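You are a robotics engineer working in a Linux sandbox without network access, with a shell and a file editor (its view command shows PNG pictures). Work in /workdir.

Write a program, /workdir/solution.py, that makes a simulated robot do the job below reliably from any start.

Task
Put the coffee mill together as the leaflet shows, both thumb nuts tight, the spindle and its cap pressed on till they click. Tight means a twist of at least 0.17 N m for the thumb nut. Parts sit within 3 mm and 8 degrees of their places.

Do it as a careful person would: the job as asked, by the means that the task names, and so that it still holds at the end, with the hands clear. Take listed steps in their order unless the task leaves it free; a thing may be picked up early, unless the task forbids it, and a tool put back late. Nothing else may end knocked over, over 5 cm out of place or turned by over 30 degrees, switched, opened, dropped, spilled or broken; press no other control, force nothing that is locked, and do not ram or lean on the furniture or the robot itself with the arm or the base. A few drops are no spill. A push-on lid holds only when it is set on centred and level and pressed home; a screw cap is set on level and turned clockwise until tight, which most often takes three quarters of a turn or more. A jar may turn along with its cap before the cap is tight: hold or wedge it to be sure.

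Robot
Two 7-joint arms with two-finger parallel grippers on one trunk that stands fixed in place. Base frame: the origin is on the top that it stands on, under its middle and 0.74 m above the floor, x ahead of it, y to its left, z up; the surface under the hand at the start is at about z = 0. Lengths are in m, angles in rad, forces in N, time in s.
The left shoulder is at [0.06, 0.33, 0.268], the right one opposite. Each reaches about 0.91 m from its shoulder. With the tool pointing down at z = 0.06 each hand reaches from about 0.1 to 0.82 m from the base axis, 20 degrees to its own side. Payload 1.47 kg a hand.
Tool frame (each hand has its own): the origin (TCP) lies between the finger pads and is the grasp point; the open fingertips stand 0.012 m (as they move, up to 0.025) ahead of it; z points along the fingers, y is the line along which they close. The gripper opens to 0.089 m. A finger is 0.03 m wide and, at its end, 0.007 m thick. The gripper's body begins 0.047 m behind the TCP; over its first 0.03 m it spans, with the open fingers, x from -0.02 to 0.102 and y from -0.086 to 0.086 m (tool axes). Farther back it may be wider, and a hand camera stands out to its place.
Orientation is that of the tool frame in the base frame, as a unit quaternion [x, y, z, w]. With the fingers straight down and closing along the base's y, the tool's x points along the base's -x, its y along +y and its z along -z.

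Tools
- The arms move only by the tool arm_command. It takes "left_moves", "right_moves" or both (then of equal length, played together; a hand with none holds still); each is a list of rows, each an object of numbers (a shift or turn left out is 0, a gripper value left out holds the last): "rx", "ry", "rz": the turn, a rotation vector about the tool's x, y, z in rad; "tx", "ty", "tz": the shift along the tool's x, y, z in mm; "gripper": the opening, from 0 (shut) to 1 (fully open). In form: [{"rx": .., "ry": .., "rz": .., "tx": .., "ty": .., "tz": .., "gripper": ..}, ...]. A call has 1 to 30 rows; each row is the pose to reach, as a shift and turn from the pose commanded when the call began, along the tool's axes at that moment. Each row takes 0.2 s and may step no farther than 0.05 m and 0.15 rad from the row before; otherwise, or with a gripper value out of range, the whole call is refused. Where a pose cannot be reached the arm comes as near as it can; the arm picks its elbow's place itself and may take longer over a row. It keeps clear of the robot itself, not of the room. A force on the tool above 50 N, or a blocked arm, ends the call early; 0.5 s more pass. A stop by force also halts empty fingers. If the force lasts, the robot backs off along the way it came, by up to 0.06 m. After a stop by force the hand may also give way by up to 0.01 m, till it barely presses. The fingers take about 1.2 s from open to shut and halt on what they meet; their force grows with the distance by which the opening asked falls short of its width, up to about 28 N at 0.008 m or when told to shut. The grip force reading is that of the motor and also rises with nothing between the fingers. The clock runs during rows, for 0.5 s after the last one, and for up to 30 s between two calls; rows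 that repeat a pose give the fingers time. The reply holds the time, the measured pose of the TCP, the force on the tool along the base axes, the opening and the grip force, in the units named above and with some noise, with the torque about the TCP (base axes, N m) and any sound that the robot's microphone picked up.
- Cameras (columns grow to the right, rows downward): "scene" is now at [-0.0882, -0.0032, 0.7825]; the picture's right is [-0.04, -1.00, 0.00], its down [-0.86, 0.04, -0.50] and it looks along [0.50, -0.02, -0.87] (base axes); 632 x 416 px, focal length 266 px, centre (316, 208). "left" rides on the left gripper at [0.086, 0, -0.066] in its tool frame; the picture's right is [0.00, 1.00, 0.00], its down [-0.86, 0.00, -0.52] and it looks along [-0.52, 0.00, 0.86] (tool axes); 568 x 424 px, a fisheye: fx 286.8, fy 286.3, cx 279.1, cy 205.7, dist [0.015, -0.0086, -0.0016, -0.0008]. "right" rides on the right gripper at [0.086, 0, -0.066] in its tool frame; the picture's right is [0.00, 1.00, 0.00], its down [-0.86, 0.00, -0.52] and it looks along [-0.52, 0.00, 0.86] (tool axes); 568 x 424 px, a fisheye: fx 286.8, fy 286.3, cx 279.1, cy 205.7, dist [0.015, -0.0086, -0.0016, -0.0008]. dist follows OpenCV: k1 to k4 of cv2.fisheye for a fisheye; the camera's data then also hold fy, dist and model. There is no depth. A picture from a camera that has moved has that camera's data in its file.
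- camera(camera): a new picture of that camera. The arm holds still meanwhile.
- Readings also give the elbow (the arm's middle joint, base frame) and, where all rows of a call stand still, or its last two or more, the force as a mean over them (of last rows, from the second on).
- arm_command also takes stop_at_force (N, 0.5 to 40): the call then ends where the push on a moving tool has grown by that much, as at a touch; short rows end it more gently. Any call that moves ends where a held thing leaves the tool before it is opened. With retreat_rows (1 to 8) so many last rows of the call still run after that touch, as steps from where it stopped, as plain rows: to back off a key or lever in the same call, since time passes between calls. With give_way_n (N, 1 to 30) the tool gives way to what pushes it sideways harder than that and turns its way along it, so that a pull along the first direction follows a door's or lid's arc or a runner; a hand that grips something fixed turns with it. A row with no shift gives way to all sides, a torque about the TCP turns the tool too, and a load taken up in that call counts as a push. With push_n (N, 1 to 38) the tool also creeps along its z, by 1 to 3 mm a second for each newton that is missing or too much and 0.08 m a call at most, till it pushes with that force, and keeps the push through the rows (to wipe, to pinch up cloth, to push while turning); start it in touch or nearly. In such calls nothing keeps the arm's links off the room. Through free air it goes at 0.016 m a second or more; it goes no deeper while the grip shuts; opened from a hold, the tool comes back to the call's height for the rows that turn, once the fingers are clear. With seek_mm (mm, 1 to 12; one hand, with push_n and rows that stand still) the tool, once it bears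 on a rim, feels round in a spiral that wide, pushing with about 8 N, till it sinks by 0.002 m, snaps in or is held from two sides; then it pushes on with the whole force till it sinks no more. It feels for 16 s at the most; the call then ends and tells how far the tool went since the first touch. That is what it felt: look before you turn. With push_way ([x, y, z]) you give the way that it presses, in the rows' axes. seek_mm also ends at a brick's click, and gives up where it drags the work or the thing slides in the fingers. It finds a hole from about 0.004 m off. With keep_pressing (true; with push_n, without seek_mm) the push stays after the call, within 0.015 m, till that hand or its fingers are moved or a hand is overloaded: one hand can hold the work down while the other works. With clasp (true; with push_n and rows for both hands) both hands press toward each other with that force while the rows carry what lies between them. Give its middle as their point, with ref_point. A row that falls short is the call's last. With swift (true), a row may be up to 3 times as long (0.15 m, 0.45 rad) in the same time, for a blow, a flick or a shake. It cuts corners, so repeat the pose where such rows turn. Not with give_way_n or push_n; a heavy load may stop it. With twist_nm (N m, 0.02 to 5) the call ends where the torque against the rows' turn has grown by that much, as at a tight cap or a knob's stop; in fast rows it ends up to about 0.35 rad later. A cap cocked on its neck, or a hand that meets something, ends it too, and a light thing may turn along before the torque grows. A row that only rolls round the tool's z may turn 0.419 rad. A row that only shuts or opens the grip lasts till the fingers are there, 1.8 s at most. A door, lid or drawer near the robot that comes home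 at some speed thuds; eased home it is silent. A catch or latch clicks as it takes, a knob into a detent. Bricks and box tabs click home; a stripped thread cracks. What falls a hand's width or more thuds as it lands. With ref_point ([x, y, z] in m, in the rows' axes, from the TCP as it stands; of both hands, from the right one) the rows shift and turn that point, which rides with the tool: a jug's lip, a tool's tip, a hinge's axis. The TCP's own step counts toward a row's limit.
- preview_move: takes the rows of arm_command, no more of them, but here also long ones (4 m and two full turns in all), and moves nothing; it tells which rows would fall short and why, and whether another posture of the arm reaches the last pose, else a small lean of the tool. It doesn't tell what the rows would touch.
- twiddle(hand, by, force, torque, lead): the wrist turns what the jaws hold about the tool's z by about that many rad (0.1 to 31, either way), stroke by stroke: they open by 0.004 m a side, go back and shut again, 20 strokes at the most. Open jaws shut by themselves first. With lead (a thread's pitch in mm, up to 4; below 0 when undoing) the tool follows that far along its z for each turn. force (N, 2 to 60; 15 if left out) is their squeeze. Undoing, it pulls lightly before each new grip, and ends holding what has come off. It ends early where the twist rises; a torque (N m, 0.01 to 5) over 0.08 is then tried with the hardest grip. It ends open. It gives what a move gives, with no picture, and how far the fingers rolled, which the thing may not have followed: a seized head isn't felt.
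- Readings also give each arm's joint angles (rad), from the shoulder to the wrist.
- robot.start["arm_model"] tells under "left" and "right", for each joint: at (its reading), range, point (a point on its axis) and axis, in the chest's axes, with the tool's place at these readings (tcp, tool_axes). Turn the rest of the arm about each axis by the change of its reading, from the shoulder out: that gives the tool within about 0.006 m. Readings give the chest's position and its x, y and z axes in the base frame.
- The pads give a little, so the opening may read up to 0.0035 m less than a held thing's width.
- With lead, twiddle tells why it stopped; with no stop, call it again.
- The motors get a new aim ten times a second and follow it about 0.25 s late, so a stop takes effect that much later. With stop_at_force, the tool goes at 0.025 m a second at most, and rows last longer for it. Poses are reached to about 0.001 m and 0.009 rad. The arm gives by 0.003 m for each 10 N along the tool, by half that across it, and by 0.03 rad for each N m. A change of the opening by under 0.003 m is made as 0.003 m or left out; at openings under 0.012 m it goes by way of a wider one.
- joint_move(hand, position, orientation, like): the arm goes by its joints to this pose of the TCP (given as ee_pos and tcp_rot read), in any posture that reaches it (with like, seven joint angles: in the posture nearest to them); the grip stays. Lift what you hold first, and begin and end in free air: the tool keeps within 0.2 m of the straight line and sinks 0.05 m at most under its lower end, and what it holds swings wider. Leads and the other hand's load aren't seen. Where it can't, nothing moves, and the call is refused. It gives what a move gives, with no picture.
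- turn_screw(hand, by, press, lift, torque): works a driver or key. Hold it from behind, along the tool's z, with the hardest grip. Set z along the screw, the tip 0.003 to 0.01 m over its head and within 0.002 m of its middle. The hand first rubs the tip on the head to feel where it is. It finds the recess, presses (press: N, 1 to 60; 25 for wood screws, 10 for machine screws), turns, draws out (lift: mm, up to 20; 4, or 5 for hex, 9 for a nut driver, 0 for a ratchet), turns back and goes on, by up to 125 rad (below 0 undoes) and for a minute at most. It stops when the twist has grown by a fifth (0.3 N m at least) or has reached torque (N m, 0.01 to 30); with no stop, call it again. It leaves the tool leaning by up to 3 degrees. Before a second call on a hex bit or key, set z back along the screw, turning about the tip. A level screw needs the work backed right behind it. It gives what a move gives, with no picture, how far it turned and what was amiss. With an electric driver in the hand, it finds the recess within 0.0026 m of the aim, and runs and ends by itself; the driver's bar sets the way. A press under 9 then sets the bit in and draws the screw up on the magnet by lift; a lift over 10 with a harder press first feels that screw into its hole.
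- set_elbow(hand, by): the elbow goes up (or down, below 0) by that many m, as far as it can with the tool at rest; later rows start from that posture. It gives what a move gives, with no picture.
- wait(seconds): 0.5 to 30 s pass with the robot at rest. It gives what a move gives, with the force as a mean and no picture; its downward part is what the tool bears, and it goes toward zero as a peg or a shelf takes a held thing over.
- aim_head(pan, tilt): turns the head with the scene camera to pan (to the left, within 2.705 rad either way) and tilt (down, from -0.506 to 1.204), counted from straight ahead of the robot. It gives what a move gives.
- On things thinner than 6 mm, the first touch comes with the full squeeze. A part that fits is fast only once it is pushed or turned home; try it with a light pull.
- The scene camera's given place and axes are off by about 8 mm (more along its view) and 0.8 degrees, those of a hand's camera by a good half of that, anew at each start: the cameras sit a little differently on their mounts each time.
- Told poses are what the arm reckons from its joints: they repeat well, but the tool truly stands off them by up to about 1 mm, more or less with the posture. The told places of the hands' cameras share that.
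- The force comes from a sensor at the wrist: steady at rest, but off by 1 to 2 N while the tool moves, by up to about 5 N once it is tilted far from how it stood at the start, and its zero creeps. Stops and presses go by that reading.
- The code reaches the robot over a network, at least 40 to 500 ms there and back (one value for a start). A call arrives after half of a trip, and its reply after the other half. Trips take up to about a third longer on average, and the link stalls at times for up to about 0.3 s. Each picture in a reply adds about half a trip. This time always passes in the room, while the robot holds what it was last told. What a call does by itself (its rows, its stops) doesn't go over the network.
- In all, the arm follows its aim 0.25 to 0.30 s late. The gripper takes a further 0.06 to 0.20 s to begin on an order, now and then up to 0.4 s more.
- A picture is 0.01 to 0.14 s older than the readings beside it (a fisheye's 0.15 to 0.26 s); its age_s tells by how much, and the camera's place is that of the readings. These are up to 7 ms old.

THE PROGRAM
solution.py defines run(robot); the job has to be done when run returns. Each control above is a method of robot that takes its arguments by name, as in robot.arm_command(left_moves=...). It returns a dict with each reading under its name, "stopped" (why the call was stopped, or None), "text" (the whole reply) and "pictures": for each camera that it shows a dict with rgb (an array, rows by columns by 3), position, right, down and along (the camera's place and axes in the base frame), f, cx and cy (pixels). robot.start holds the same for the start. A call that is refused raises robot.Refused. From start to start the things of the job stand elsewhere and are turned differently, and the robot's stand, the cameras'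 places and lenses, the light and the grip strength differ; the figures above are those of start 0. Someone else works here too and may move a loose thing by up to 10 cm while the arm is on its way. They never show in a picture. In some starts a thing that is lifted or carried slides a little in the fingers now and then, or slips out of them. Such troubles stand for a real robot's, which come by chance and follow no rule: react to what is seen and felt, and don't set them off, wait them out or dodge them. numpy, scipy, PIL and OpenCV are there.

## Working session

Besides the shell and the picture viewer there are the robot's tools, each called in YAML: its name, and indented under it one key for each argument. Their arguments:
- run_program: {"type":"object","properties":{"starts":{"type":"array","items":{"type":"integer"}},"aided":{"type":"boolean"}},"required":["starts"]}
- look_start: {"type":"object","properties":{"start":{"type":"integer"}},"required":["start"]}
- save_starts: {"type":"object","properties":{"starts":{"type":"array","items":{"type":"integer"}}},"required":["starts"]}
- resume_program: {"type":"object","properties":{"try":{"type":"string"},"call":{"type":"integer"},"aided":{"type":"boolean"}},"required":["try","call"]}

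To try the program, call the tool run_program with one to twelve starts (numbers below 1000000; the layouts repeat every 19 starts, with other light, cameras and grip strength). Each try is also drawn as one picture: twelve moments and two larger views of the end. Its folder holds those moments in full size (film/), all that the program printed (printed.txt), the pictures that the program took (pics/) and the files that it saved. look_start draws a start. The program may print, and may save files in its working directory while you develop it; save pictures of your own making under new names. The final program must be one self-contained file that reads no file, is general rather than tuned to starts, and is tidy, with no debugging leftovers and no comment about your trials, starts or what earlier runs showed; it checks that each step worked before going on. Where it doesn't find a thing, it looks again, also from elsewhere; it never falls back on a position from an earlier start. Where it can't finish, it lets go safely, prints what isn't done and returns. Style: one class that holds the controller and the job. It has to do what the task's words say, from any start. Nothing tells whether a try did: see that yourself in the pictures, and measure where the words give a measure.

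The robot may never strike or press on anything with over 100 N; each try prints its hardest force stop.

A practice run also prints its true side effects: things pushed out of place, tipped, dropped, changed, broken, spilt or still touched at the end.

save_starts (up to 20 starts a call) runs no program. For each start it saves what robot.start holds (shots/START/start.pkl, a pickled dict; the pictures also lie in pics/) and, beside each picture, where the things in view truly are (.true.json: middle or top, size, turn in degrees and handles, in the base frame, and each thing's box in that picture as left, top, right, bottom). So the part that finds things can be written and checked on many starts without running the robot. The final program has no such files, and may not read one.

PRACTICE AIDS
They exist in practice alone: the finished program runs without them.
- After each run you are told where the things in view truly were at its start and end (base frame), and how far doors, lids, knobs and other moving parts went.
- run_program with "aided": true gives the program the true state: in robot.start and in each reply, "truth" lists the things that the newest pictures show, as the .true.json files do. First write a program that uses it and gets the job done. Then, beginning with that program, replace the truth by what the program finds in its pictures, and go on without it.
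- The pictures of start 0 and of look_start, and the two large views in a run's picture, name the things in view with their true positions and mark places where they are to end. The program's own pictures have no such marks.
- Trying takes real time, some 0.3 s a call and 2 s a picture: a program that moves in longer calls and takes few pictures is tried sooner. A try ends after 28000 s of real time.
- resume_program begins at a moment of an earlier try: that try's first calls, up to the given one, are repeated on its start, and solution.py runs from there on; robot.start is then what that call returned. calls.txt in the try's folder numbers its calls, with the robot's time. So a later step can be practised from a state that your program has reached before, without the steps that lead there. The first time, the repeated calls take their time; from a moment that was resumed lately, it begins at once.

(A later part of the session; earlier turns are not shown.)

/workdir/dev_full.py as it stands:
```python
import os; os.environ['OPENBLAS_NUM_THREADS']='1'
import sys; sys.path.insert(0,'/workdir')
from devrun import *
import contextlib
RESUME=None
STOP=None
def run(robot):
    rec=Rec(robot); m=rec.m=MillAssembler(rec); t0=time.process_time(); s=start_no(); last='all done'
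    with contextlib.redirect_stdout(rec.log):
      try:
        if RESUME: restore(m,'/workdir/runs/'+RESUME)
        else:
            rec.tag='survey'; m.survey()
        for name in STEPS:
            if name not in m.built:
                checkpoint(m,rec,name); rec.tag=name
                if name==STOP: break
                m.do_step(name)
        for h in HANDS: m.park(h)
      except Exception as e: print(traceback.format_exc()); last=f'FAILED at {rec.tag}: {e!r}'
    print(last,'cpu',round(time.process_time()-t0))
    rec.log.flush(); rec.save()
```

```bash
cd /workdir && grep -E ' own ' v/k.txt | tail -14; echo; grep -E 'body mast' v/k.txt | awk 'NR%3==0'; echo;  grep -E 'other arm' v/k.txt | awk 'NR%3==0'; grep free v/k.txt
```

```text
robot's body own 4 30 [  38.  -52. -165.] [197. 218. 191.] [129. 337. 304.] 113 0.015
robot's body own 4 88 [ -38.   52. -165.] [257. 224. 255.] [124. 300. 345.] 83 0.024
robot's body own 6 88 [ 29.  54. -47.] [123. 229. 111.] [115. 283. 166.] 132 0.016
robot's body own 6 88 [  8.  90. -46.] [145. 222. 245.] [130. 314. 284.] 175 0.007
robot's body own 6 88 [-15.  44.  13.] [ 94. 258. 247.] [ 46. 259. 246.] 125 0.012
robot's body own 8 89 [-15. -44.  12.] [105. 239. 256.] [119. 286. 254.] 131 0.009
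robot's body own 9 88 [112.  17. -62.] [186. 195. 206.] [ 97. 265. 268.] 154 0.016
robot's body own 9 88 [-60.   5. -79.] [ 94. 258.  95.] [ 88. 260. 194.] 159 0.014
robot's body own 10 88 [  8.  80. -35.] [139. 230. 111.] [121. 311. 142.] 174 0.012
robot's body own 10 30 [-15. -28.  15.] [118. 250. 127.] [102. 281. 123.] 176 0.008
robot's body own 11 30 [ -8.  69. -70.] [162. 213. 146.] [109. 271. 206.] 88 0.004
robot's body own 14 30 [-15. -22.  25.] [124. 256. 112.] [115. 290. 100.] 184 0.012
robot's body own 14 30 [-15.  22.  25.] [144. 282. 140.] [110. 283. 128.] 185 0.014
robot's body own 16 89 [-15. -44.  12.] [103. 243. 112.] [117. 290. 111.] 177 0.005

robot's body mast -20 30 [ -55.  -20. -126.] [ 47. -15. 126.] [ -9.  -0. 252.] 149 0.006
robot's body mast -20 30 [ -30.   20. -121.] [ 19.  40. 292.] [-10.   0. 409.] 137 0.01
robot's body mast -20 30 [-16.  27. -14.] [  4.  -4. 296.] [-28.  -0. 311.] 128 0.012
robot's body mast -20 30 [15. 28.  0.] [  3.   3. 298.] [-28.  -0. 304.] 142 0.011
robot's body mast -20 88 [15. 58.  3.] [ 23. -10. 299.] [-34.   0. 308.] 136 0.008
robot's body mast -20 30 [-16.  19. -28.] [  1.  16. 296.] [-10.   0. 328.] 107 0.014
robot's body mast -19 30 [-38.   9. -80.] [ -1.  21. 297.] [-34.   1. 377.] 133 0.014
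robot's body mast -19 88 [ 38. -52. -80.] [  8.  26. 298.] [-51.  -0. 378.] 133 0.01
robot's body mast -19 30 [-21.  40. -80.] [ -1.  15. 295.] [-44.   1. 375.] 143 0.011
robot's body mast -18 88 [112.  11. -62.] [ 53. -11. 104.] [-23.  -2. 208.] 149 0.011
robot's body mast -18 30 [-15.  15.  25.] [  1.   9. 295.] [-27.  -2. 284.] 137 0.011
robot's body mast -16 30 [-38.  52. -80.] [ 59. -13. 105.] [ -4.  -0. 185.] 133 0.015
robot's body mast -15 88 [  8. -90. -82.] [ 66.  60. 113.] [ -6.   5. 195.] 127 0.015
robot's body mast -15 30 [15. 22. 14.] [ 51.  31. 115.] [52.  8. 95.] 129 0.011
robot's body mast -14 88 [-15.  44.  -2.] [24. 35. 91.] [35. -9. 97.] 144 0.009
robot's body mast -13 30 [ -8.  69. -57.] [ 81.  18. 123.] [ -1.   6. 157.] 100 0.006
robot's body mast -11 30 [15. 28. -9.] [ 41.  47. 101.] [ 35.  14. 100.] 122 0.007
robot's body mast -7 88 [-15.  44.  13.] [ 70. -21. 123.] [ 30.  -3. 104.] 196 0.015
robot's body mast -6 30 [ -8.  69. -66.] [54. 57. 96.] [  0.  14. 162.] 155 0.013
robot's body mast 34 88 [ 112.  -17. -104.] [163. -49. 291.] [ 57.  -9. 395.] 108 0.012
robot's body mast 47 88 [112. -11. -62.] [ 141. -142.  285.] [ 58. -67. 347.] 66 0.004

he other arm mast 37 88 [  38.  -38. -165.] [ 122. -164.  280.] [ 45. -57. 393.] 125 0.021
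he other arm ocol -13 30 [  8.  69. -34.] [ 139. -238.  293.] [  98. -293.  327.] 86 0.012
he other arm ocol -8 89 [  0.  90. -47.] [ 134. -199.  162.] [  97. -285.  201.] 73 0.011
he other arm ocol 5 30 [ -8.  69. -34.] [ 127. -235.  309.] [ 126. -304.  343.] 86 0.006
he other arm ocol 12 30 [  8.  69. -70.] [ 156. -218.  174.] [ 115. -274.  244.] 61 0.012
he other arm ocol 14 30 [112.  17. -62.] [ 147. -199.  147.] [ 106. -264.  250.] 105 0.008
he other arm ocol 15 30 [  8.  69. -70.] [ 115. -179.  286.] [ 103. -261.  339.] 92 0.006
he other arm ocol 18 89 [-15. -58.   2.] [ 151. -228.  310.] [  94. -246.  311.] 72 0.005
he other arm ocol 19 30 [-15.  18.  25.] [  98. -236.  114.] [  99. -268.  102.] 146 0.008
he other arm ocol 23 88 [ 77. -17. -62.] [ 107. -202.  280.] [  91. -246.  368.] 102 0.006
he other arm ocol 27 88 [  38.  -52. -165.] [ 156. -174.  153.] [  88. -237.  304.] 109 0.02
he other arm ocol 29 30 [ 112.   17. -104.] [146. -94. 277.] [  97. -238.  298.] 93 0.019
he other arm ocol 30 30 [-38.  52. -80.] [ 153. -197.  201.] [ 121. -252.  281.] 86 0.01
he other arm ocol 32 89 [  38.   52. -165.] [ 111. -141.  139.] [ 102. -233.  290.] 83 0.007
he other arm ocol 33 30 [ 72.  17. -62.] [ 137. -214.  291.] [ 108. -245.  378.] 90 0.004
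he other arm ocol 35 88 [112. -17. -62.] [ 165. -205.  156.] [  91. -224.  260.] 67 0.005
he other arm ocol 37 88 [112. -17. -62.] [ 126. -149.  138.] [  89. -217.  242.] 112 0.014
he other arm ocol 38 30 [-38.  52. -80.] [ 113. -163.  124.] [  93. -224.  204.] 118 0.016
he other arm ocol 41 30 [ 72.   0. -62.] [ 120. -199.  299.] [  96. -230.  386.] 104 0.006
he other arm ocol 44 30 [-60.  -5. -79.] [ 126. -189.  145.] [ 107. -224.  236.] 106 0.023
he other arm ocol 53 30 [  38.  -52. -122.] [ 126. -136.  284.] [  85. -210.  393.] 87 0.018
he other arm ohand -5 30 [  38.   52. -151.] [ 205. -281.  324.] [ 257. -319.  475.] 58 0.006
he other arm ohand 2 30 [  38.  -28. -165.] [ 207. -282.  325.] [ 248. -306.  490.] 54 0.01
he other arm ohand 6 89 [ -38.   19. -165.] [ 204. -282.  322.] [ 239. -306.  487.] 27 0.007
he other arm ohand 14 30 [  38.  -52. -104.] [ 209. -271.  326.] [ 256. -295.  436.] 82 0.012
he other arm ohand 20 88 [  38.  -52. -113.] [ 204. -262.  315.] [ 252. -287.  433.] 87 0.007
he other arm ohand 50 30 [ -33.   52. -165.] [ 208. -185.  303.] [ 267. -245.  457.] 93 0.015
he other arm ohand 65 30 [  38.   52. -165.] [ 224. -130.  279.] [ 298. -245.  392.] 74 0.01
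free mast -19 88 [ 29.  -5. -47.] [-20.   0. 300.] [ -7.   1. 354.] 132 
free mast -19 88 [-21.  -5. -47.] [-20.   0. 300.] [-30.  -1. 351.] 130 
free mast -19 88 [ 38.   0. -80.] [-20.   0. 300.] [-20.  -1. 389.] 128 
free mast -19 89 [-60.   5. -79.] [-20.   0. 300.] [-26.  -1. 399.] 98 
free ocol 2 88 [-16.  64. -40.] [ 200. -330.  330.] [ 126. -341.  347.] 83 
free ocol 3 30 [-21.  54. -47.] [ 200. -330.  330.] [ 128. -331.  348.] 85 
free ocol 4 88 [ 16. -64. -31.] [ 200. -330.  330.] [ 129. -322.  346.] 67 
free ocol 7 88 [-16.  64. -31.] [ 200. -330.  330.] [ 132. -317.  351.] 79 
free ocol 8 30 [  8. -69. -34.] [ 200. -330.  330.] [ 128. -312.  353.] 64 
free ohand -7 89 [ -38.   52. -160.] [ 200. -330.  330.] [ 252. -325.  495.] 38 
free ohand -5 30 [  38.  -52. -141.] [ 200. -330.  330.] [ 257. -323.  474.] 74 
free ohand 11 88 [  38.  -52. -113.] [ 200. -330.  330.] [ 268. -301.  437.] 74 
free ohand 12 30 [ -38.   19. -165.] [ 200. -330.  330.] [ 208. -313.  499.] 52 
```

```bash
cd /workdir && ls && wc -l src/*.py devrun.py dev_full.py lib.py
```

```text
__pycache__
camlib.py
dev.py
dev_full.py
devrun.py
dimfit.py
gfit.py
joined.py
layouts.pkl
lg.sh
lib.py
mklay.py
pics
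runs
shots
solution.py
src
start0
sv.py
t_b2.py
t_board.py
t_c.py
t_cal.py
t_cal2.py
t_case.py
t_col.py
t_cov.py
t_det.py
t_dims.py
t_dims2.py
t_grip.py
t_h.py
t_h2.py
t_ik.py
t_keep.py
t_leaf.py
t_map.py
t_mast.py
t_open.py
t_p.py
t_park.py
t_plan.py
t_r.py
t_ring.py
t_scene.py
t_st.py
t_v.py
t_wall.py
t_why.py
t_why2.py
t_x.py
tl.py
v
    97 src/a_head.py
   120 src/b_shapes.py
    90 src/c_parts.py
   160 src/d_vision.py
    65 src/d_zcolour.py
   106 src/e_arm.py
    92 src/f_space.py
    31 src/f_zgrips.py
   264 src/g_motion.py
   121 src/h_find.py
   178 src/i_parts.py
    77 src/j_search.py
   143 src/k_handle.py
   356 src/l_work.py
    73 devrun.py
    22 dev_full.py
    26 lib.py
  2021 total
```

```bash
cd /workdir && cat src/a_head.py src/b_shapes.py src/c_parts.py
```

```text
import itertools
from functools import lru_cache
from types import SimpleNamespace as Record

import cv2
import numpy as np
from scipy import ndimage, optimize, spatial
from scipy.spatial.transform import Rotation

EX, EY, EZ = np.eye(3)
DEG = np.pi / 180


# ---------------------------------------------------------------- rigid motions

def pose(at=(0, 0, 0), axes=None):
    T = np.eye(4)
    T[:3, 3] = at
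    if axes is not None:
        T[:3, :3] = axes
    return T


def turn(vector):
    return Rotation.from_rotvec(np.asarray(vector, float)).as_matrix()


def turn_of(R):
    return Rotation.from_matrix(R[:3, :3]).as_rotvec()


def spin(vector):
    return pose(axes=turn(vector))


def shifted(T, by):
    return pose(by) @ T


def nudged(T, step):
    """T shifted by step[:3] and turned by step[3:], both along its own axes."""
    return T @ pose(step[:3], turn(step[3:]))


def inverse(T):
    return pose(-T[:3, :3].T @ T[:3, 3], T[:3, :3].T)


def step_between(A, B):
    D = inverse(A) @ B
    return np.r_[D[:3, 3], turn_of(D)]


def apply(T, points):
    return np.asarray(points, float) @ T[:3, :3].T + T[:3, 3]


def length(v):
    return np.sqrt(np.sum(np.square(v), -1))


def unit(v):
    v = np.asarray(v, float)
    return v / (length(v)[..., None] + 1e-12)


def level_way(heading):
    return np.array([np.cos(heading), np.sin(heading), 0.0])


def heading_of(v):
    return np.arctan2(v[1], v[0])


def angle_between(a, b):
    return np.arccos(np.clip(unit(a) @ unit(b), -1, 1))


def swing(a, b):
    """The least turn that takes direction a to direction b."""
    axis = np.cross(a, b)
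    if length(axis) < 1e-9:
        axis = np.cross(a, EX if abs(unit(a)[0]) < 0.9 else EY)
    return turn(unit(axis) * angle_between(a, b))


def upright(T, height=0.0):
    """The level pose at this height that is most like T."""
    return pose((T[0, 3], T[1, 3], height), turn(EZ * heading_of(T[:3, 0])))


def tool_axes(heading, lean=0.0):
    """Fingers down, the camera's side toward heading; lean tips the wrist toward that side."""
    x = level_way(heading)
    return np.c_[x, np.cross(-EZ, x), -EZ] @ turn(-lean * EY)


# ---------------------------------------------------------------- shapes

def block(x, y, z, stuff):
    low, high = np.array([x, y, z], float).T
    return Record(round=False, frame=pose((low + high) / 2), half=(high - low) / 2, stuff=stuff,
                  holes=[])


def tube(z, radius, stuff, bore=0.0, frame=np.eye(4)):
    """A cylinder or, with two radii, a cone along the frame's z."""
    radii = np.broadcast_to(np.array(radius, float), 2)
    return Record(round=True, frame=frame @ pose((0, 0, np.mean(z))), radii=radii, stuff=stuff,
                  half=np.array([radii.max(), radii.max(), (z[1] - z[0]) / 2]),
                  holes=[(0.0, bore)] if bore else [])


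def drilled(solid, *holes):
    solid.holes = list(holes)
    return solid


def depth_in(solid, points):
    """Roughly the distance of points from a solid's surface, above zero inside."""
    x, y, z = np.moveaxis((points - solid.frame[:3, 3]) @ solid.frame[:3, :3], -1, 0)
    depth = solid.half[2] - np.abs(z)
    if solid.round:
        share = np.clip(z / (2 * solid.half[2]) + 0.5, 0, 1)
        radius = solid.radii[0] + share * (solid.radii[1] - solid.radii[0])
        depth = np.minimum(depth, radius - np.sqrt(x * x + y * y))
    else:
        depth = np.minimum(depth, np.minimum(solid.half[0] - np.abs(x), solid.half[1] - np.abs(y)))
    for at, bore in solid.holes:
        depth = np.minimum(depth, np.sqrt((x - at) ** 2 + y * y) - bore)
    return depth


def depth_in_any(solids, points):
    return np.max([depth_in(s, points) for s in solids], axis=0)


def placed(solids, T):
    return [Record(**{**vars(s), "frame": T @ s.frame}) for s in solids]


def hidden(solids, points, eye):
    """Which points the solids hide from the eye."""
    ways = unit(eye - points)
    out = np.zeros(len(points), bool)
    for s in solids:
        start = (points - s.frame[:3, 3]) @ s.frame[:3, :3]
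        rate = ways @ s.frame[:3, :3] + 1e-9
        a, b = (-s.half - start) / rate, (s.half - start) / rate
        enter = np.maximum(np.minimum(a, b).max(1), 0.6)
        leave = np.minimum(np.maximum(a, b).min(1), length(eye - points))
        k = np.flatnonzero((leave > enter) & ~out)
        if len(k):
            along = enter[k, None] + (leave - enter)[k, None] * np.linspace(0.02, 0.98, 16)
            probes = points[k, None] + along[..., None] * ways[k, None]
            out[k] = (depth_in(s, probes) > 0.12).any(1)
    return out


def creases(solid, gap):
    """Points along a solid's edges, with their tangents."""
    rims = [(at, bore, side) for at, bore in solid.holes for side in (-1, 1)]
    if solid.round:
        rims += [(0, solid.radii[0], -1), (0, solid.radii[1], 1)]
    for at, radius, side in rims:
        a = np.linspace(0, 2 * np.pi, max(16, int(2 * np.pi * radius / gap)), endpoint=False)
        yield (np.c_[at + radius * np.cos(a), radius * np.sin(a), 0 * a + side * solid.half[2]],
               np.c_[-np.sin(a), np.cos(a), 0 * a])
    if not solid.round:
        for axis, u, v in itertools.product(range(3), (-1, 1), (-1, 1)):
            n = max(1, int(2 * solid.half[axis] / gap))
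            points = np.roll(np.c_[(np.arange(n) + 0.5) * 2 / n - 1, [u] * n, [v] * n], axis, 1)
            yield points * solid.half, np.tile(np.eye(3)[axis], (n, 1))


def flanks(solid, eye, gap):
    """Points along the two lines where a round solid's side turns away from the eye."""
    x, y, z = apply(inverse(solid.frame), eye)
    slope = (solid.radii[1] - solid.radii[0]) / (2 * solid.half[2])
    cosine = (solid.radii.mean() + slope * z) / (np.hypot(x, y) + 1e-9)
    n = int(2 * solid.half[2] / gap + 0.5)
    if abs(cosine) < 0.98 and n:
        h = ((np.arange(n) + 0.5) * 2 / n - 1) * solid.half[2]
        for side in (-1, 1):
            out = level_way(np.arctan2(y, x) + side * np.arccos(cosine))
            yield (np.outer(solid.radii.mean() + slope * h, out) + np.outer(h, EZ),
                   np.tile(unit(slope * out + EZ), (n, 1)))


def gathered(solids, curves):
    found = [(apply(s.frame, p), t @ s.frame[:3, :3].T) for s in solids for p, t in curves(s)]
    if not found:
        return np.zeros((0, 3)), np.zeros((0, 3))
    return np.concatenate([p for p, _ in found]), np.concatenate([t for _, t in found])


def shape(*solids, gap=1.5):
    """A rigid thing made of solids, with the edges where its surface truly bends."""
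    points, tangents = gathered(solids, lambda s: creases(s, gap))
    u = unit(np.cross(tangents, [0.31, 0.53, 0.79]))
    v = np.cross(tangents, u)
    a = np.linspace(0, 2 * np.pi, 24, endpoint=False)[:, None, None]
    filled = (depth_in_any(solids, points + 0.25 * (np.cos(a) * u + np.sin(a) * v)) > 0).mean(0)
    keep = (filled < 0.43) | ((filled > 0.62) & (filled < 0.9))
    return Record(solids=solids, gap=gap, points=points[keep], tangents=tangents[keep],
                  round=all(s.round for s in solids),
                  middle=(points.min(0) + points.max(0)) / 2, hull=points)


def outline(thing, eye):
    """The edges of a thing that an eye, given in the thing's frame, can see."""
    side, along = gathered([s for s in thing.solids if s.round], lambda s: flanks(s, eye, thing.gap))
    points, tangents = np.r_[thing.points, side], np.r_[thing.tangents, along]
    seen = ~hidden(thing.solids, points, eye)
    return points[seen], tangents[seen]


# ---------------------------------------------------------------- the mill and what lies around it

POST = 44.0
BOARD = block((-125, 125), (-110, 110), (0, 8), "blue")
KNOB = pose((0, 0, 17.5)) @ spin(-EY * np.pi / 2)

# The case's x runs from post to post and its drawer opens toward -y. Each part's z points up as it
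# is to sit, from its underside.
SHAPES = {
    "case": shape(
        block((-64.7, 64.7), (-64.7, 64.7), (5, 11), "green"),
        block((-52.3, -29.6), (-51.5, 51.5), (11, 53.8), "green"),
        block((29.6, 52.3), (-51.5, 51.5), (11, 53.8), "green"),
        block((-29.6, 29.6), (40, 51.5), (11, 53.8), "green"),
        block((-55.75, 55.75), (-55.75, 55.75), (53.8, 60.2), "green"),
        tube((60.2, 71.4), 30.7, "dark", bore=24.9),
        tube((60.2, 71.4), 8.65, "dark", bore=4.2),
        *[tube((60.2, 142.9), 2.6, "steel", frame=pose((x, 0, 0))) for x in (-POST, POST)], gap=3),
    "drawer": shape(
        block((-19, 67), (-28, 28), (0, 3.5), "wood"),
        block((-19, 67), (-28, -24.7), (3.5, 36.5), "wood"),
        block((-19, 67), (24.7, 28), (3.5, 36.5), "wood"),
        block((63.7, 67), (-24.7, 24.7), (3.5, 36.5), "wood"),
        block((-19, -15.7), (-24.7, 24.7), (3.5, 36.5), "wood"),
        block((-24, -19), (-29, 29), (0, 38), "brown"),
        tube((24, 32.5), 3.4, "brass", frame=KNOB), tube((32.5, 41.5), 7.3, "brass", frame=KNOB), gap=3),
    "spindle": shape(tube((0, 109.5), 3.8, "steel"), gap=2),
    "cone": shape(tube((0, 14.7), (15, 9.3), "dark", bore=4.6), tube((14.7, 23.8), 9.2, "dark", bore=4.6)),
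    "ring": shape(tube((0, 23.8), 23.8, "steel", bore=18.7), gap=2),
    "spring": shape(tube((0, 22), 6.9, "steel", bore=4.9)),
    "washer": shape(tube((0, 3.6), 11.8, "brass", bore=4.8)),
    "hopper": shape(tube((0, 14), 30.1, "copper", bore=24.6), tube((14, 50), 30.1, "copper", bore=28.3), gap=2.5),
    "bridge": shape(drilled(block((-56.3, 56.3), (-12, 12), (0, 6.8), "green"),
                            (-POST, 3.7), (0, 4.6), (POST, 3.7)), gap=2),
    "nut": shape(tube((0, 4), 6.5, "brass", bore=3.4), tube((4, 14), 12.1, "brass", bore=3.4)),
    "collar": shape(tube((0, 17.6), 14.9, "dark", bore=4.6)),
    "crank": shape(tube((0, 11.8), 9.9, "steel", bore=4.4), block((8, 82.6), (-5, 5), (3, 5.5), "steel"),
                   tube((5.5, 25), 2.7, "steel", frame=pose((76, 0, 0))), gap=2),
    "cap": shape(tube((0, 10.6), 8.55, "brass", bore=4), tube((10.6, 13.2), 6.5, "brass"),
                 tube((13.2, 16.8), (8.55, 5.5), "brass")),
    "grip": shape(tube((0, 12), (9.5, 8.4), "brown", bore=3.3), tube((12, 23.3), (8.4, 12.25), "brown"),
                  tube((23.3, 30.2), 12.25, "brown"), tube((30.2, 35), (12.25, 7), "brown")),
    "board": shape(BOARD, gap=4),
    "burr board": shape(
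        BOARD, tube((8, 33.5), 13, "blue", bore=4.6, frame=pose((80, 80, 0))),
        tube((8, 18), 3.5, "blue", frame=pose((-5, 5, 0))), tube((8, 19.5), 3.5, "blue", frame=pose((-5, -70, 0))),
        tube((8, 16), 7, "blue", frame=pose((-5, -70, 0))), gap=4),
    "crank board": shape(
        BOARD, *[block((x - 2.7, x + 2.7), (y - 15, y + 15), (8, 16), "blue")
                 for x, y in ((-67, 80), (-23, 80), (-84, -70), (-22, -70))],
        tube((8, 20), 2.4, "blue", frame=pose((85, -69, 0))), gap=4),
    "table": shape(block((-403, 403), (-603, 603), (-1, 0), "wood"), gap=20),
    "leaflet": shape(*placed([block((0, 1), (-210, 210), (0, 302), "paper")], spin(EY * 29.3 * DEG)), gap=10),
}

# The parts that come on a stand of their own, with their places on each board.
STANDS = {"burr board": {"spindle": (80, 80, 8), "spring": (-5, 5, 8), "washer": (-5, -70, 16)},
          "crank board": {"bridge": (-45, 80, 16)}}

# The leaflet's steps in order: where each part is to sit on the case, and the height of its underside
# when it first meets what it goes over or into.
STEPS = {name: Record(kind=name.split()[-1], pose=pose(at, turn(EZ * angle * DEG)), entry=entry)
         for name, at, angle, entry in (
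             ("drawer", (0, -33, 12), 90, 12), ("spindle", (0, 0, 60), 0, 72), ("cone", (0, 0, 72), 0, 170),
             ("ring", (0, 0, 60.3), 0, 170), ("spring", (0, 0, 96), 0, 170), ("washer", (0, 0, 117.6), 0, 170),
             ("hopper", (0, 0, 72), 0, 170), ("bridge", (0, 0, 122.3), 0, 170),
             ("first nut", (-POST, 0, 135.2), 0, 143), ("second nut", (POST, 0, 135.2), 0, 143),
             ("collar", (0, 0, 129.4), 0, 170), ("crank", (0, 0, 147.3), 0, 170), ("cap", (0, 0, 160.3), 0, 170),
             ("grip", (76, 0, 152.8), 0, 172.3))}
HALF_OUT = 41.0
GRIP_SEAT = inverse(STEPS["crank"].pose) @ STEPS["grip"].pose

# The posts' thread: its pitch, the turns from its start down to the bridge, and the twist to tighten to.
PITCH, THREAD_TURNS, TIGHT = 1.0, 6.0, 0.25

# Where each part is held: its width between the fingers, and the heights that have this width.
WAISTS = {"drawer": (56.3, 8, 36), "spindle": (8, 52, 100), "cone": (18.4, 18, 23.8), "ring": (47.6, 0, 23.8),
          "spring": (14, 0, 22), "washer": (23.6, 0, 3.6), "hopper": (60.2, 0, 50), "bridge": (24, 0, 6.8),
          "nut": (24.2, 4, 14), "collar": (29.8, 0, 17.6), "crank": (19.8, 0, 11.8), "cap": (17.1, 0, 13),
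          "grip": (24.5, 22, 31)}


def middle_of(part):
    return apply(part.pose, SHAPES[part.kind].middle)


def odd_tilts(kind):
    """The tilts besides upright at which a part may be found."""
    return {"drawer": (10, -10), "crank": (180, 90, -90), "bridge": (90,), "spindle": (90,), "spring": (30, 90),
            "washer": (20,), "hopper": (12, 90, 180), "ring": (18, 90)}.get(kind, (24, 48, 90, 180))
```

```bash
cd /workdir && cat src/d_vision.py src/d_zcolour.py
```

```text
# ---------------------------------------------------------------- pictures

def make_view(picture, hand):
    """A picture with its lens, its told place and its field of edge directions."""
    rgb = picture["rgb"].astype(np.float32)
    smooth = cv2.GaussianBlur(rgb, (0, 0), 0.7)
    tone = np.log(smooth + 14)
    gx = cv2.Scharr(tone, -1, 1, 0) / 32
    gy = cv2.Scharr(tone, -1, 0, 1) / 32
    xx, yy, xy = (gx * gx).mean(2), (gy * gy).mean(2), (gx * gy).mean(2)
    floor = 0.022 ** 2 + 2 * np.median(xx + yy)
    axes = Rotation.from_matrix(np.c_[picture["right"], picture["down"], picture["along"]])
    return Record(hand=hand, rgb=smooth, floor=floor,
                  fields={0: np.dstack([xx - yy, 2 * xy]) / (xx + yy + floor)[..., None]},
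                  told=pose(1000 * np.asarray(picture["position"]), axes.as_matrix()),
                  focal=np.array([picture["f"], picture.get("fy", picture["f"])]),
                  centre=np.array([picture["cx"], picture["cy"]]), dist=picture.get("dist"),
                  blinds=[])


def recamera(view, error):
    return Record(**{**vars(view), "camera": view.camera @ error})


def project(view, points):
    c = (points - view.camera[:3, 3]) @ view.camera[:3, :3]
    radius = np.hypot(c[..., 0], c[..., 1]) + 1e-9
    angle = np.arctan2(radius, c[..., 2])
    if view.dist is None:
        spread = np.tan(np.minimum(angle, 1.4))
    else:
        spread = angle * np.polyval([*view.dist[::-1], 1], np.minimum(angle, 1.4) ** 2)
    return c[..., :2] * (spread / radius)[..., None] * view.focal + view.centre


def in_picture(view, pixels, margin=4):
    size = np.array(view.rgb.shape[1::-1])
    inside = np.all((pixels > margin) & (pixels < size - 1 - margin), -1)
    return inside if view.dist is None else inside & (length(pixels - view.centre) < 290)


def sample(image, pixels):
    """The image's values at pixels, given as rows of rows."""
    return cv2.remap(image, pixels.astype(np.float32), None, cv2.INTER_LINEAR,
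                     borderMode=cv2.BORDER_REPLICATE)


def traces(view, thing, T, others=()):
    """The thing's edges in a view: points, pixels, normals, and how the pixels move with the points."""
    eye = view.camera[:3, 3]
    points, tangents = outline(thing, apply(inverse(T), eye))
    points, tangents = apply(T, points), tangents @ T[:3, :3].T
    pixels = project(view, points)
    keep = in_picture(view, pixels) & ~hidden([*view.blinds, *others], points, eye)
    keep &= length(np.cross(tangents, unit(points - eye))) > 0.25
    points, tangents, pixels = points[keep], tangents[keep], pixels[keep]
    rates = (project(view, points[:, None] + 0.05 * np.eye(3)) - pixels[:, None]) / 0.05
    along = np.einsum("nk,nkd->nd", tangents, rates)
    normals = unit(along[:, ::-1] * [1, -1])
    return Record(points=points, pixels=pixels, normals=normals, rates=rates,
                  across=np.einsum("nkd,nd->nk", rates, normals))


def grid(reach, step):
    """Level shifts that cover a square or, with two reaches, an oblong."""
    x, y = (np.arange(-int(r / step), int(r / step) + 1) * step for r in np.broadcast_to(reach, 2))
    return np.stack(np.meshgrid(x, y, [0.0]), -1).reshape(-1, 3)


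def project_shifted(view, points, shifts):
    """The pixels of points for each shift; for a small thing, from how its middle's surroundings move."""
    middle = points.mean(0)
    if len(shifts) < 20 or length(points - middle).max() > 70:
        return project(view, points + shifts[:, None])
    probes = middle + np.r_[np.zeros((1, 3)), np.eye(3)]
    moves = project(view, probes + shifts[:, None]) - project(view, probes)
    return project(view, points) + moves[:, :1] + (points - middle) @ (moves[:, 1:] - moves[:, :1])


def agreement(view, thing, T, shifts, blur=0.0):
    """How well the thing's edges lie along those in the view, for each shift of its pose."""
    trace = traces(view, thing, T)
    if len(trace.points) < 8:
        return np.zeros(len(shifts))
    if blur not in view.fields:
        view.fields[blur] = cv2.GaussianBlur(view.fields[0], (0, 0), blur)
    x, y = trace.normals.T
    found = sample(view.fields[blur], project_shifted(view, trace.points, shifts))
    return (found[..., 0] @ (x * x - y * y) + found[..., 1] @ (2 * x * y)) / len(x)


def best_match(views, thing, poses, shifts, blur):
    """The shifted pose, of all those given, that agrees best with the views."""
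    scores = np.array([sum(agreement(v, thing, T, shifts, blur) for v in views) for T in poses]) / len(views)
    i, k = np.unravel_index(np.argmax(scores), scores.shape)
    return Record(pose=shifted(poses[i], shifts[k]), score=scores[i, k])


def edge_peaks(view, trace, reach):
    """For each traced point, the offsets along its normal at which edges lie, and their strengths."""
    steps = np.arange(-reach - 1.5, reach + 1.6, 0.5)
    normals = trace.normals[:, None]
    lines = trace.pixels[:, None] + steps[:, None] * normals
    sideways = normals[..., ::-1] * [1, -1]
    colour = sum(sample(view.rgb, lines + k * sideways) for k in (-1.2, 0, 1.2)) / 3
    change = colour[:, 2:] - colour[:, :-2]
    size = length(change)
    before, here, after = size[:, :-2], size[:, 1:-1], size[:, 2:]
    offsets = steps[2:-2] + np.clip(0.25 * (after - before) / (2 * here - before - after + 1e-6), -0.3, 0.3)
    contrast = np.mean((change / (colour[:, 1:-1] + 14))[:, 1:-1] ** 2, -1)
    strength = contrast / (contrast + view.floor) * ((here >= before) & (here > after))
    best = np.argsort(-strength, 1)[:, :5]
    return np.take_along_axis(offsets, best, 1), np.take_along_axis(strength, best, 1) ** 2


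def sliding(by, turning=1e-4):
    """The slack of a thing that can only slide and turn on a level top."""
    return [by, by, 0.01, 1e-4, 1e-4, turning]


def fit(views, thing, T, slack, reach=(6, 3, 2), others=(), prior=None, lens=None):
    """Moves a thing till its edges lie on those in the views.

    slack is how far it may stray from prior (or T): three lengths and three angles along its
    own axes. With lens, a like set of six, the common error of the views' cameras is found too.
    """
    prior = T if prior is None else prior
    stiffness = 1 / np.square(np.r_[slack, [1e-6] * 6 if lens is None else lens])
    error, support, count = np.eye(4), 0.0, 0
    for span in reach:
        rows, offsets, strengths = [], [], []
        for view in views:
            view = recamera(view, error)
            trace = traces(view, thing, T, others)
            if len(trace.points):
                pulls = [(trace.across @ F[:3, :3], apply(inverse(F), trace.points)) for F in (T, view.camera)]
                own, eye = (np.c_[a, np.cross(p, a)] for a, p in pulls)
                rows.append(np.c_[own, -eye])
                peaks = edge_peaks(view, trace, span)
                offsets.append(peaks[0])
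                strengths.append(peaks[1])
        if not rows:
            return Record(pose=T, support=0.0, count=0, error=error, spread=np.array(slack, float))
        J, offsets, strengths = map(np.concatenate, (rows, offsets, strengths))
        strayed = np.r_[step_between(prior, T), step_between(np.eye(4), error)]
        step = np.zeros(12)
        for width in np.geomspace(0.6 * span, max(0.2 * span, 0.55), 8):
            misses = offsets - (J @ step)[:, None]
            odds = strengths * np.exp(-0.5 * (misses / width) ** 2)
            weights = odds / (odds.sum(1, keepdims=True) + 0.15)
            trust = weights.sum(1) / (3 * width) ** 2
            H = (J.T * trust) @ J + np.diag(stiffness)
            pull = J.T @ (weights * misses).sum(1) / (3 * width) ** 2
            step += np.linalg.solve(H, pull - stiffness * (strayed + step))
        T, error = nudged(T, step[:6]), nudged(error, step[6:])
        support, count = float(odds.max(1).mean()), len(J)
    return Record(pose=T, support=support, count=count, error=error,
                  spread=np.sqrt(np.diag(np.linalg.inv(H)))[:6])


# ---------------------------------------------------------------- colours

# Each stuff's brightness, redness and blueness against the table's wood, and how widely they stray.
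COLOURS = {"table": ((0, 0, 0), (0.16, 0.04, 0.06)), "shade": ((-0.3, 0, 0), (0.12, 0.03, 0.05)),
           "blue": ((-0.1, -0.47, 0.55), (0.3, 0.09, 0.11)),
           "green": ((-0.5, -0.5, 0.0), (0.35, 0.13, 0.12)), "brass": ((0, 0.04, -0.6), (0.55, 0.1, 0.22)),
           "dark": ((-0.8, -0.15, 0.2), (0.35, 0.09, 0.11)), "steel": ((0, -0.18, 0.22), (0.55, 0.06, 0.08)),
           "brown": ((-0.6, 0.07, 0.0), (0.3, 0.08, 0.12)), "copper": ((-0.8, 0.5, -0.4), (0.6, 0.2, 0.25)),
           "wood": ((-0.35, 0.1, -0.17), (0.55, 0.05, 0.09))}


def tints(rgb):
    tone = np.log(rgb + 6)
    return np.stack([tone.mean(-1), tone[..., 0] - tone[..., 1], tone[..., 2] - tone[..., 1]], -1)


def likeness(view, stuff):
    """For each pixel, the odds that it shows this stuff rather than the table or a board."""
    if stuff not in view.fields:
        if "tints" not in view.fields:
            view.fields["tints"] = tints(view.rgb) - view.wood

        def density(name):
            mean, spread = np.float32(COLOURS[name])
            return (1 + np.square((view.fields["tints"] - mean) / spread).sum(-1) / 5) ** -4 / spread.prod()

        own = density(stuff)
        view.fields[stuff] = own / (own + 6 + sum(density(name) for name in ("table", "shade", "blue") if name != stuff))
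    return view.fields[stuff]


@lru_cache(None)
def innards(kind):
    """Points inside a thing, away from its edges, by stuff."""
    points = {}
    for solid in SHAPES[kind].solids:
        drawn = apply(solid.frame, np.random.default_rng(0).uniform(-1, 1, (int(20 + solid.half.prod() ** 0.5), 3))
                      * solid.half)
        points.setdefault(solid.stuff, []).append(drawn[depth_in(solid, drawn) > 0.7])
    return {stuff: np.random.default_rng(0).permutation(np.concatenate(p))[:40] for stuff, p in points.items()}


def colour_match(view, kind, T, shifts):
    """How much of a thing, for each shift of its pose, shows its own colours."""
    return np.mean([sample(likeness(view, stuff), project_shifted(view, apply(T, points), shifts)).mean(1)
                    for stuff, points in innards(kind).items()], 0)


def rating(views, kind, T, shifts=np.zeros((1, 3)), blur=0.0):
    """How well a part at a pose suits the views in edges and colour, for each shift of the pose."""
    return sum(agreement(v, SHAPES[kind], T, shifts, blur) + 0.3 * colour_match(v, kind, T, shifts)
               for v in views) / len(views)


def attitudes(kind, tilts):
    """Turns of a part that tip its z by each of the tilts, toward all sides."""
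    found = []
    for tilt in tilts:
        if not SHAPES[kind].round:
            headings = range(0, 180 if kind == "bridge" else 360, 8)
            found += [turn(EZ * a * DEG) @ turn(EX * tilt * DEG) for a in headings]
        else:
            count = int(1 + min(length(SHAPES[kind].hull).max(), 60) * 0.8 * abs(np.sin(tilt * DEG)))
            found += [turn(EZ * a * 2 * np.pi / count) @ turn(EY * tilt * DEG) for a in range(count)]
    return found
```

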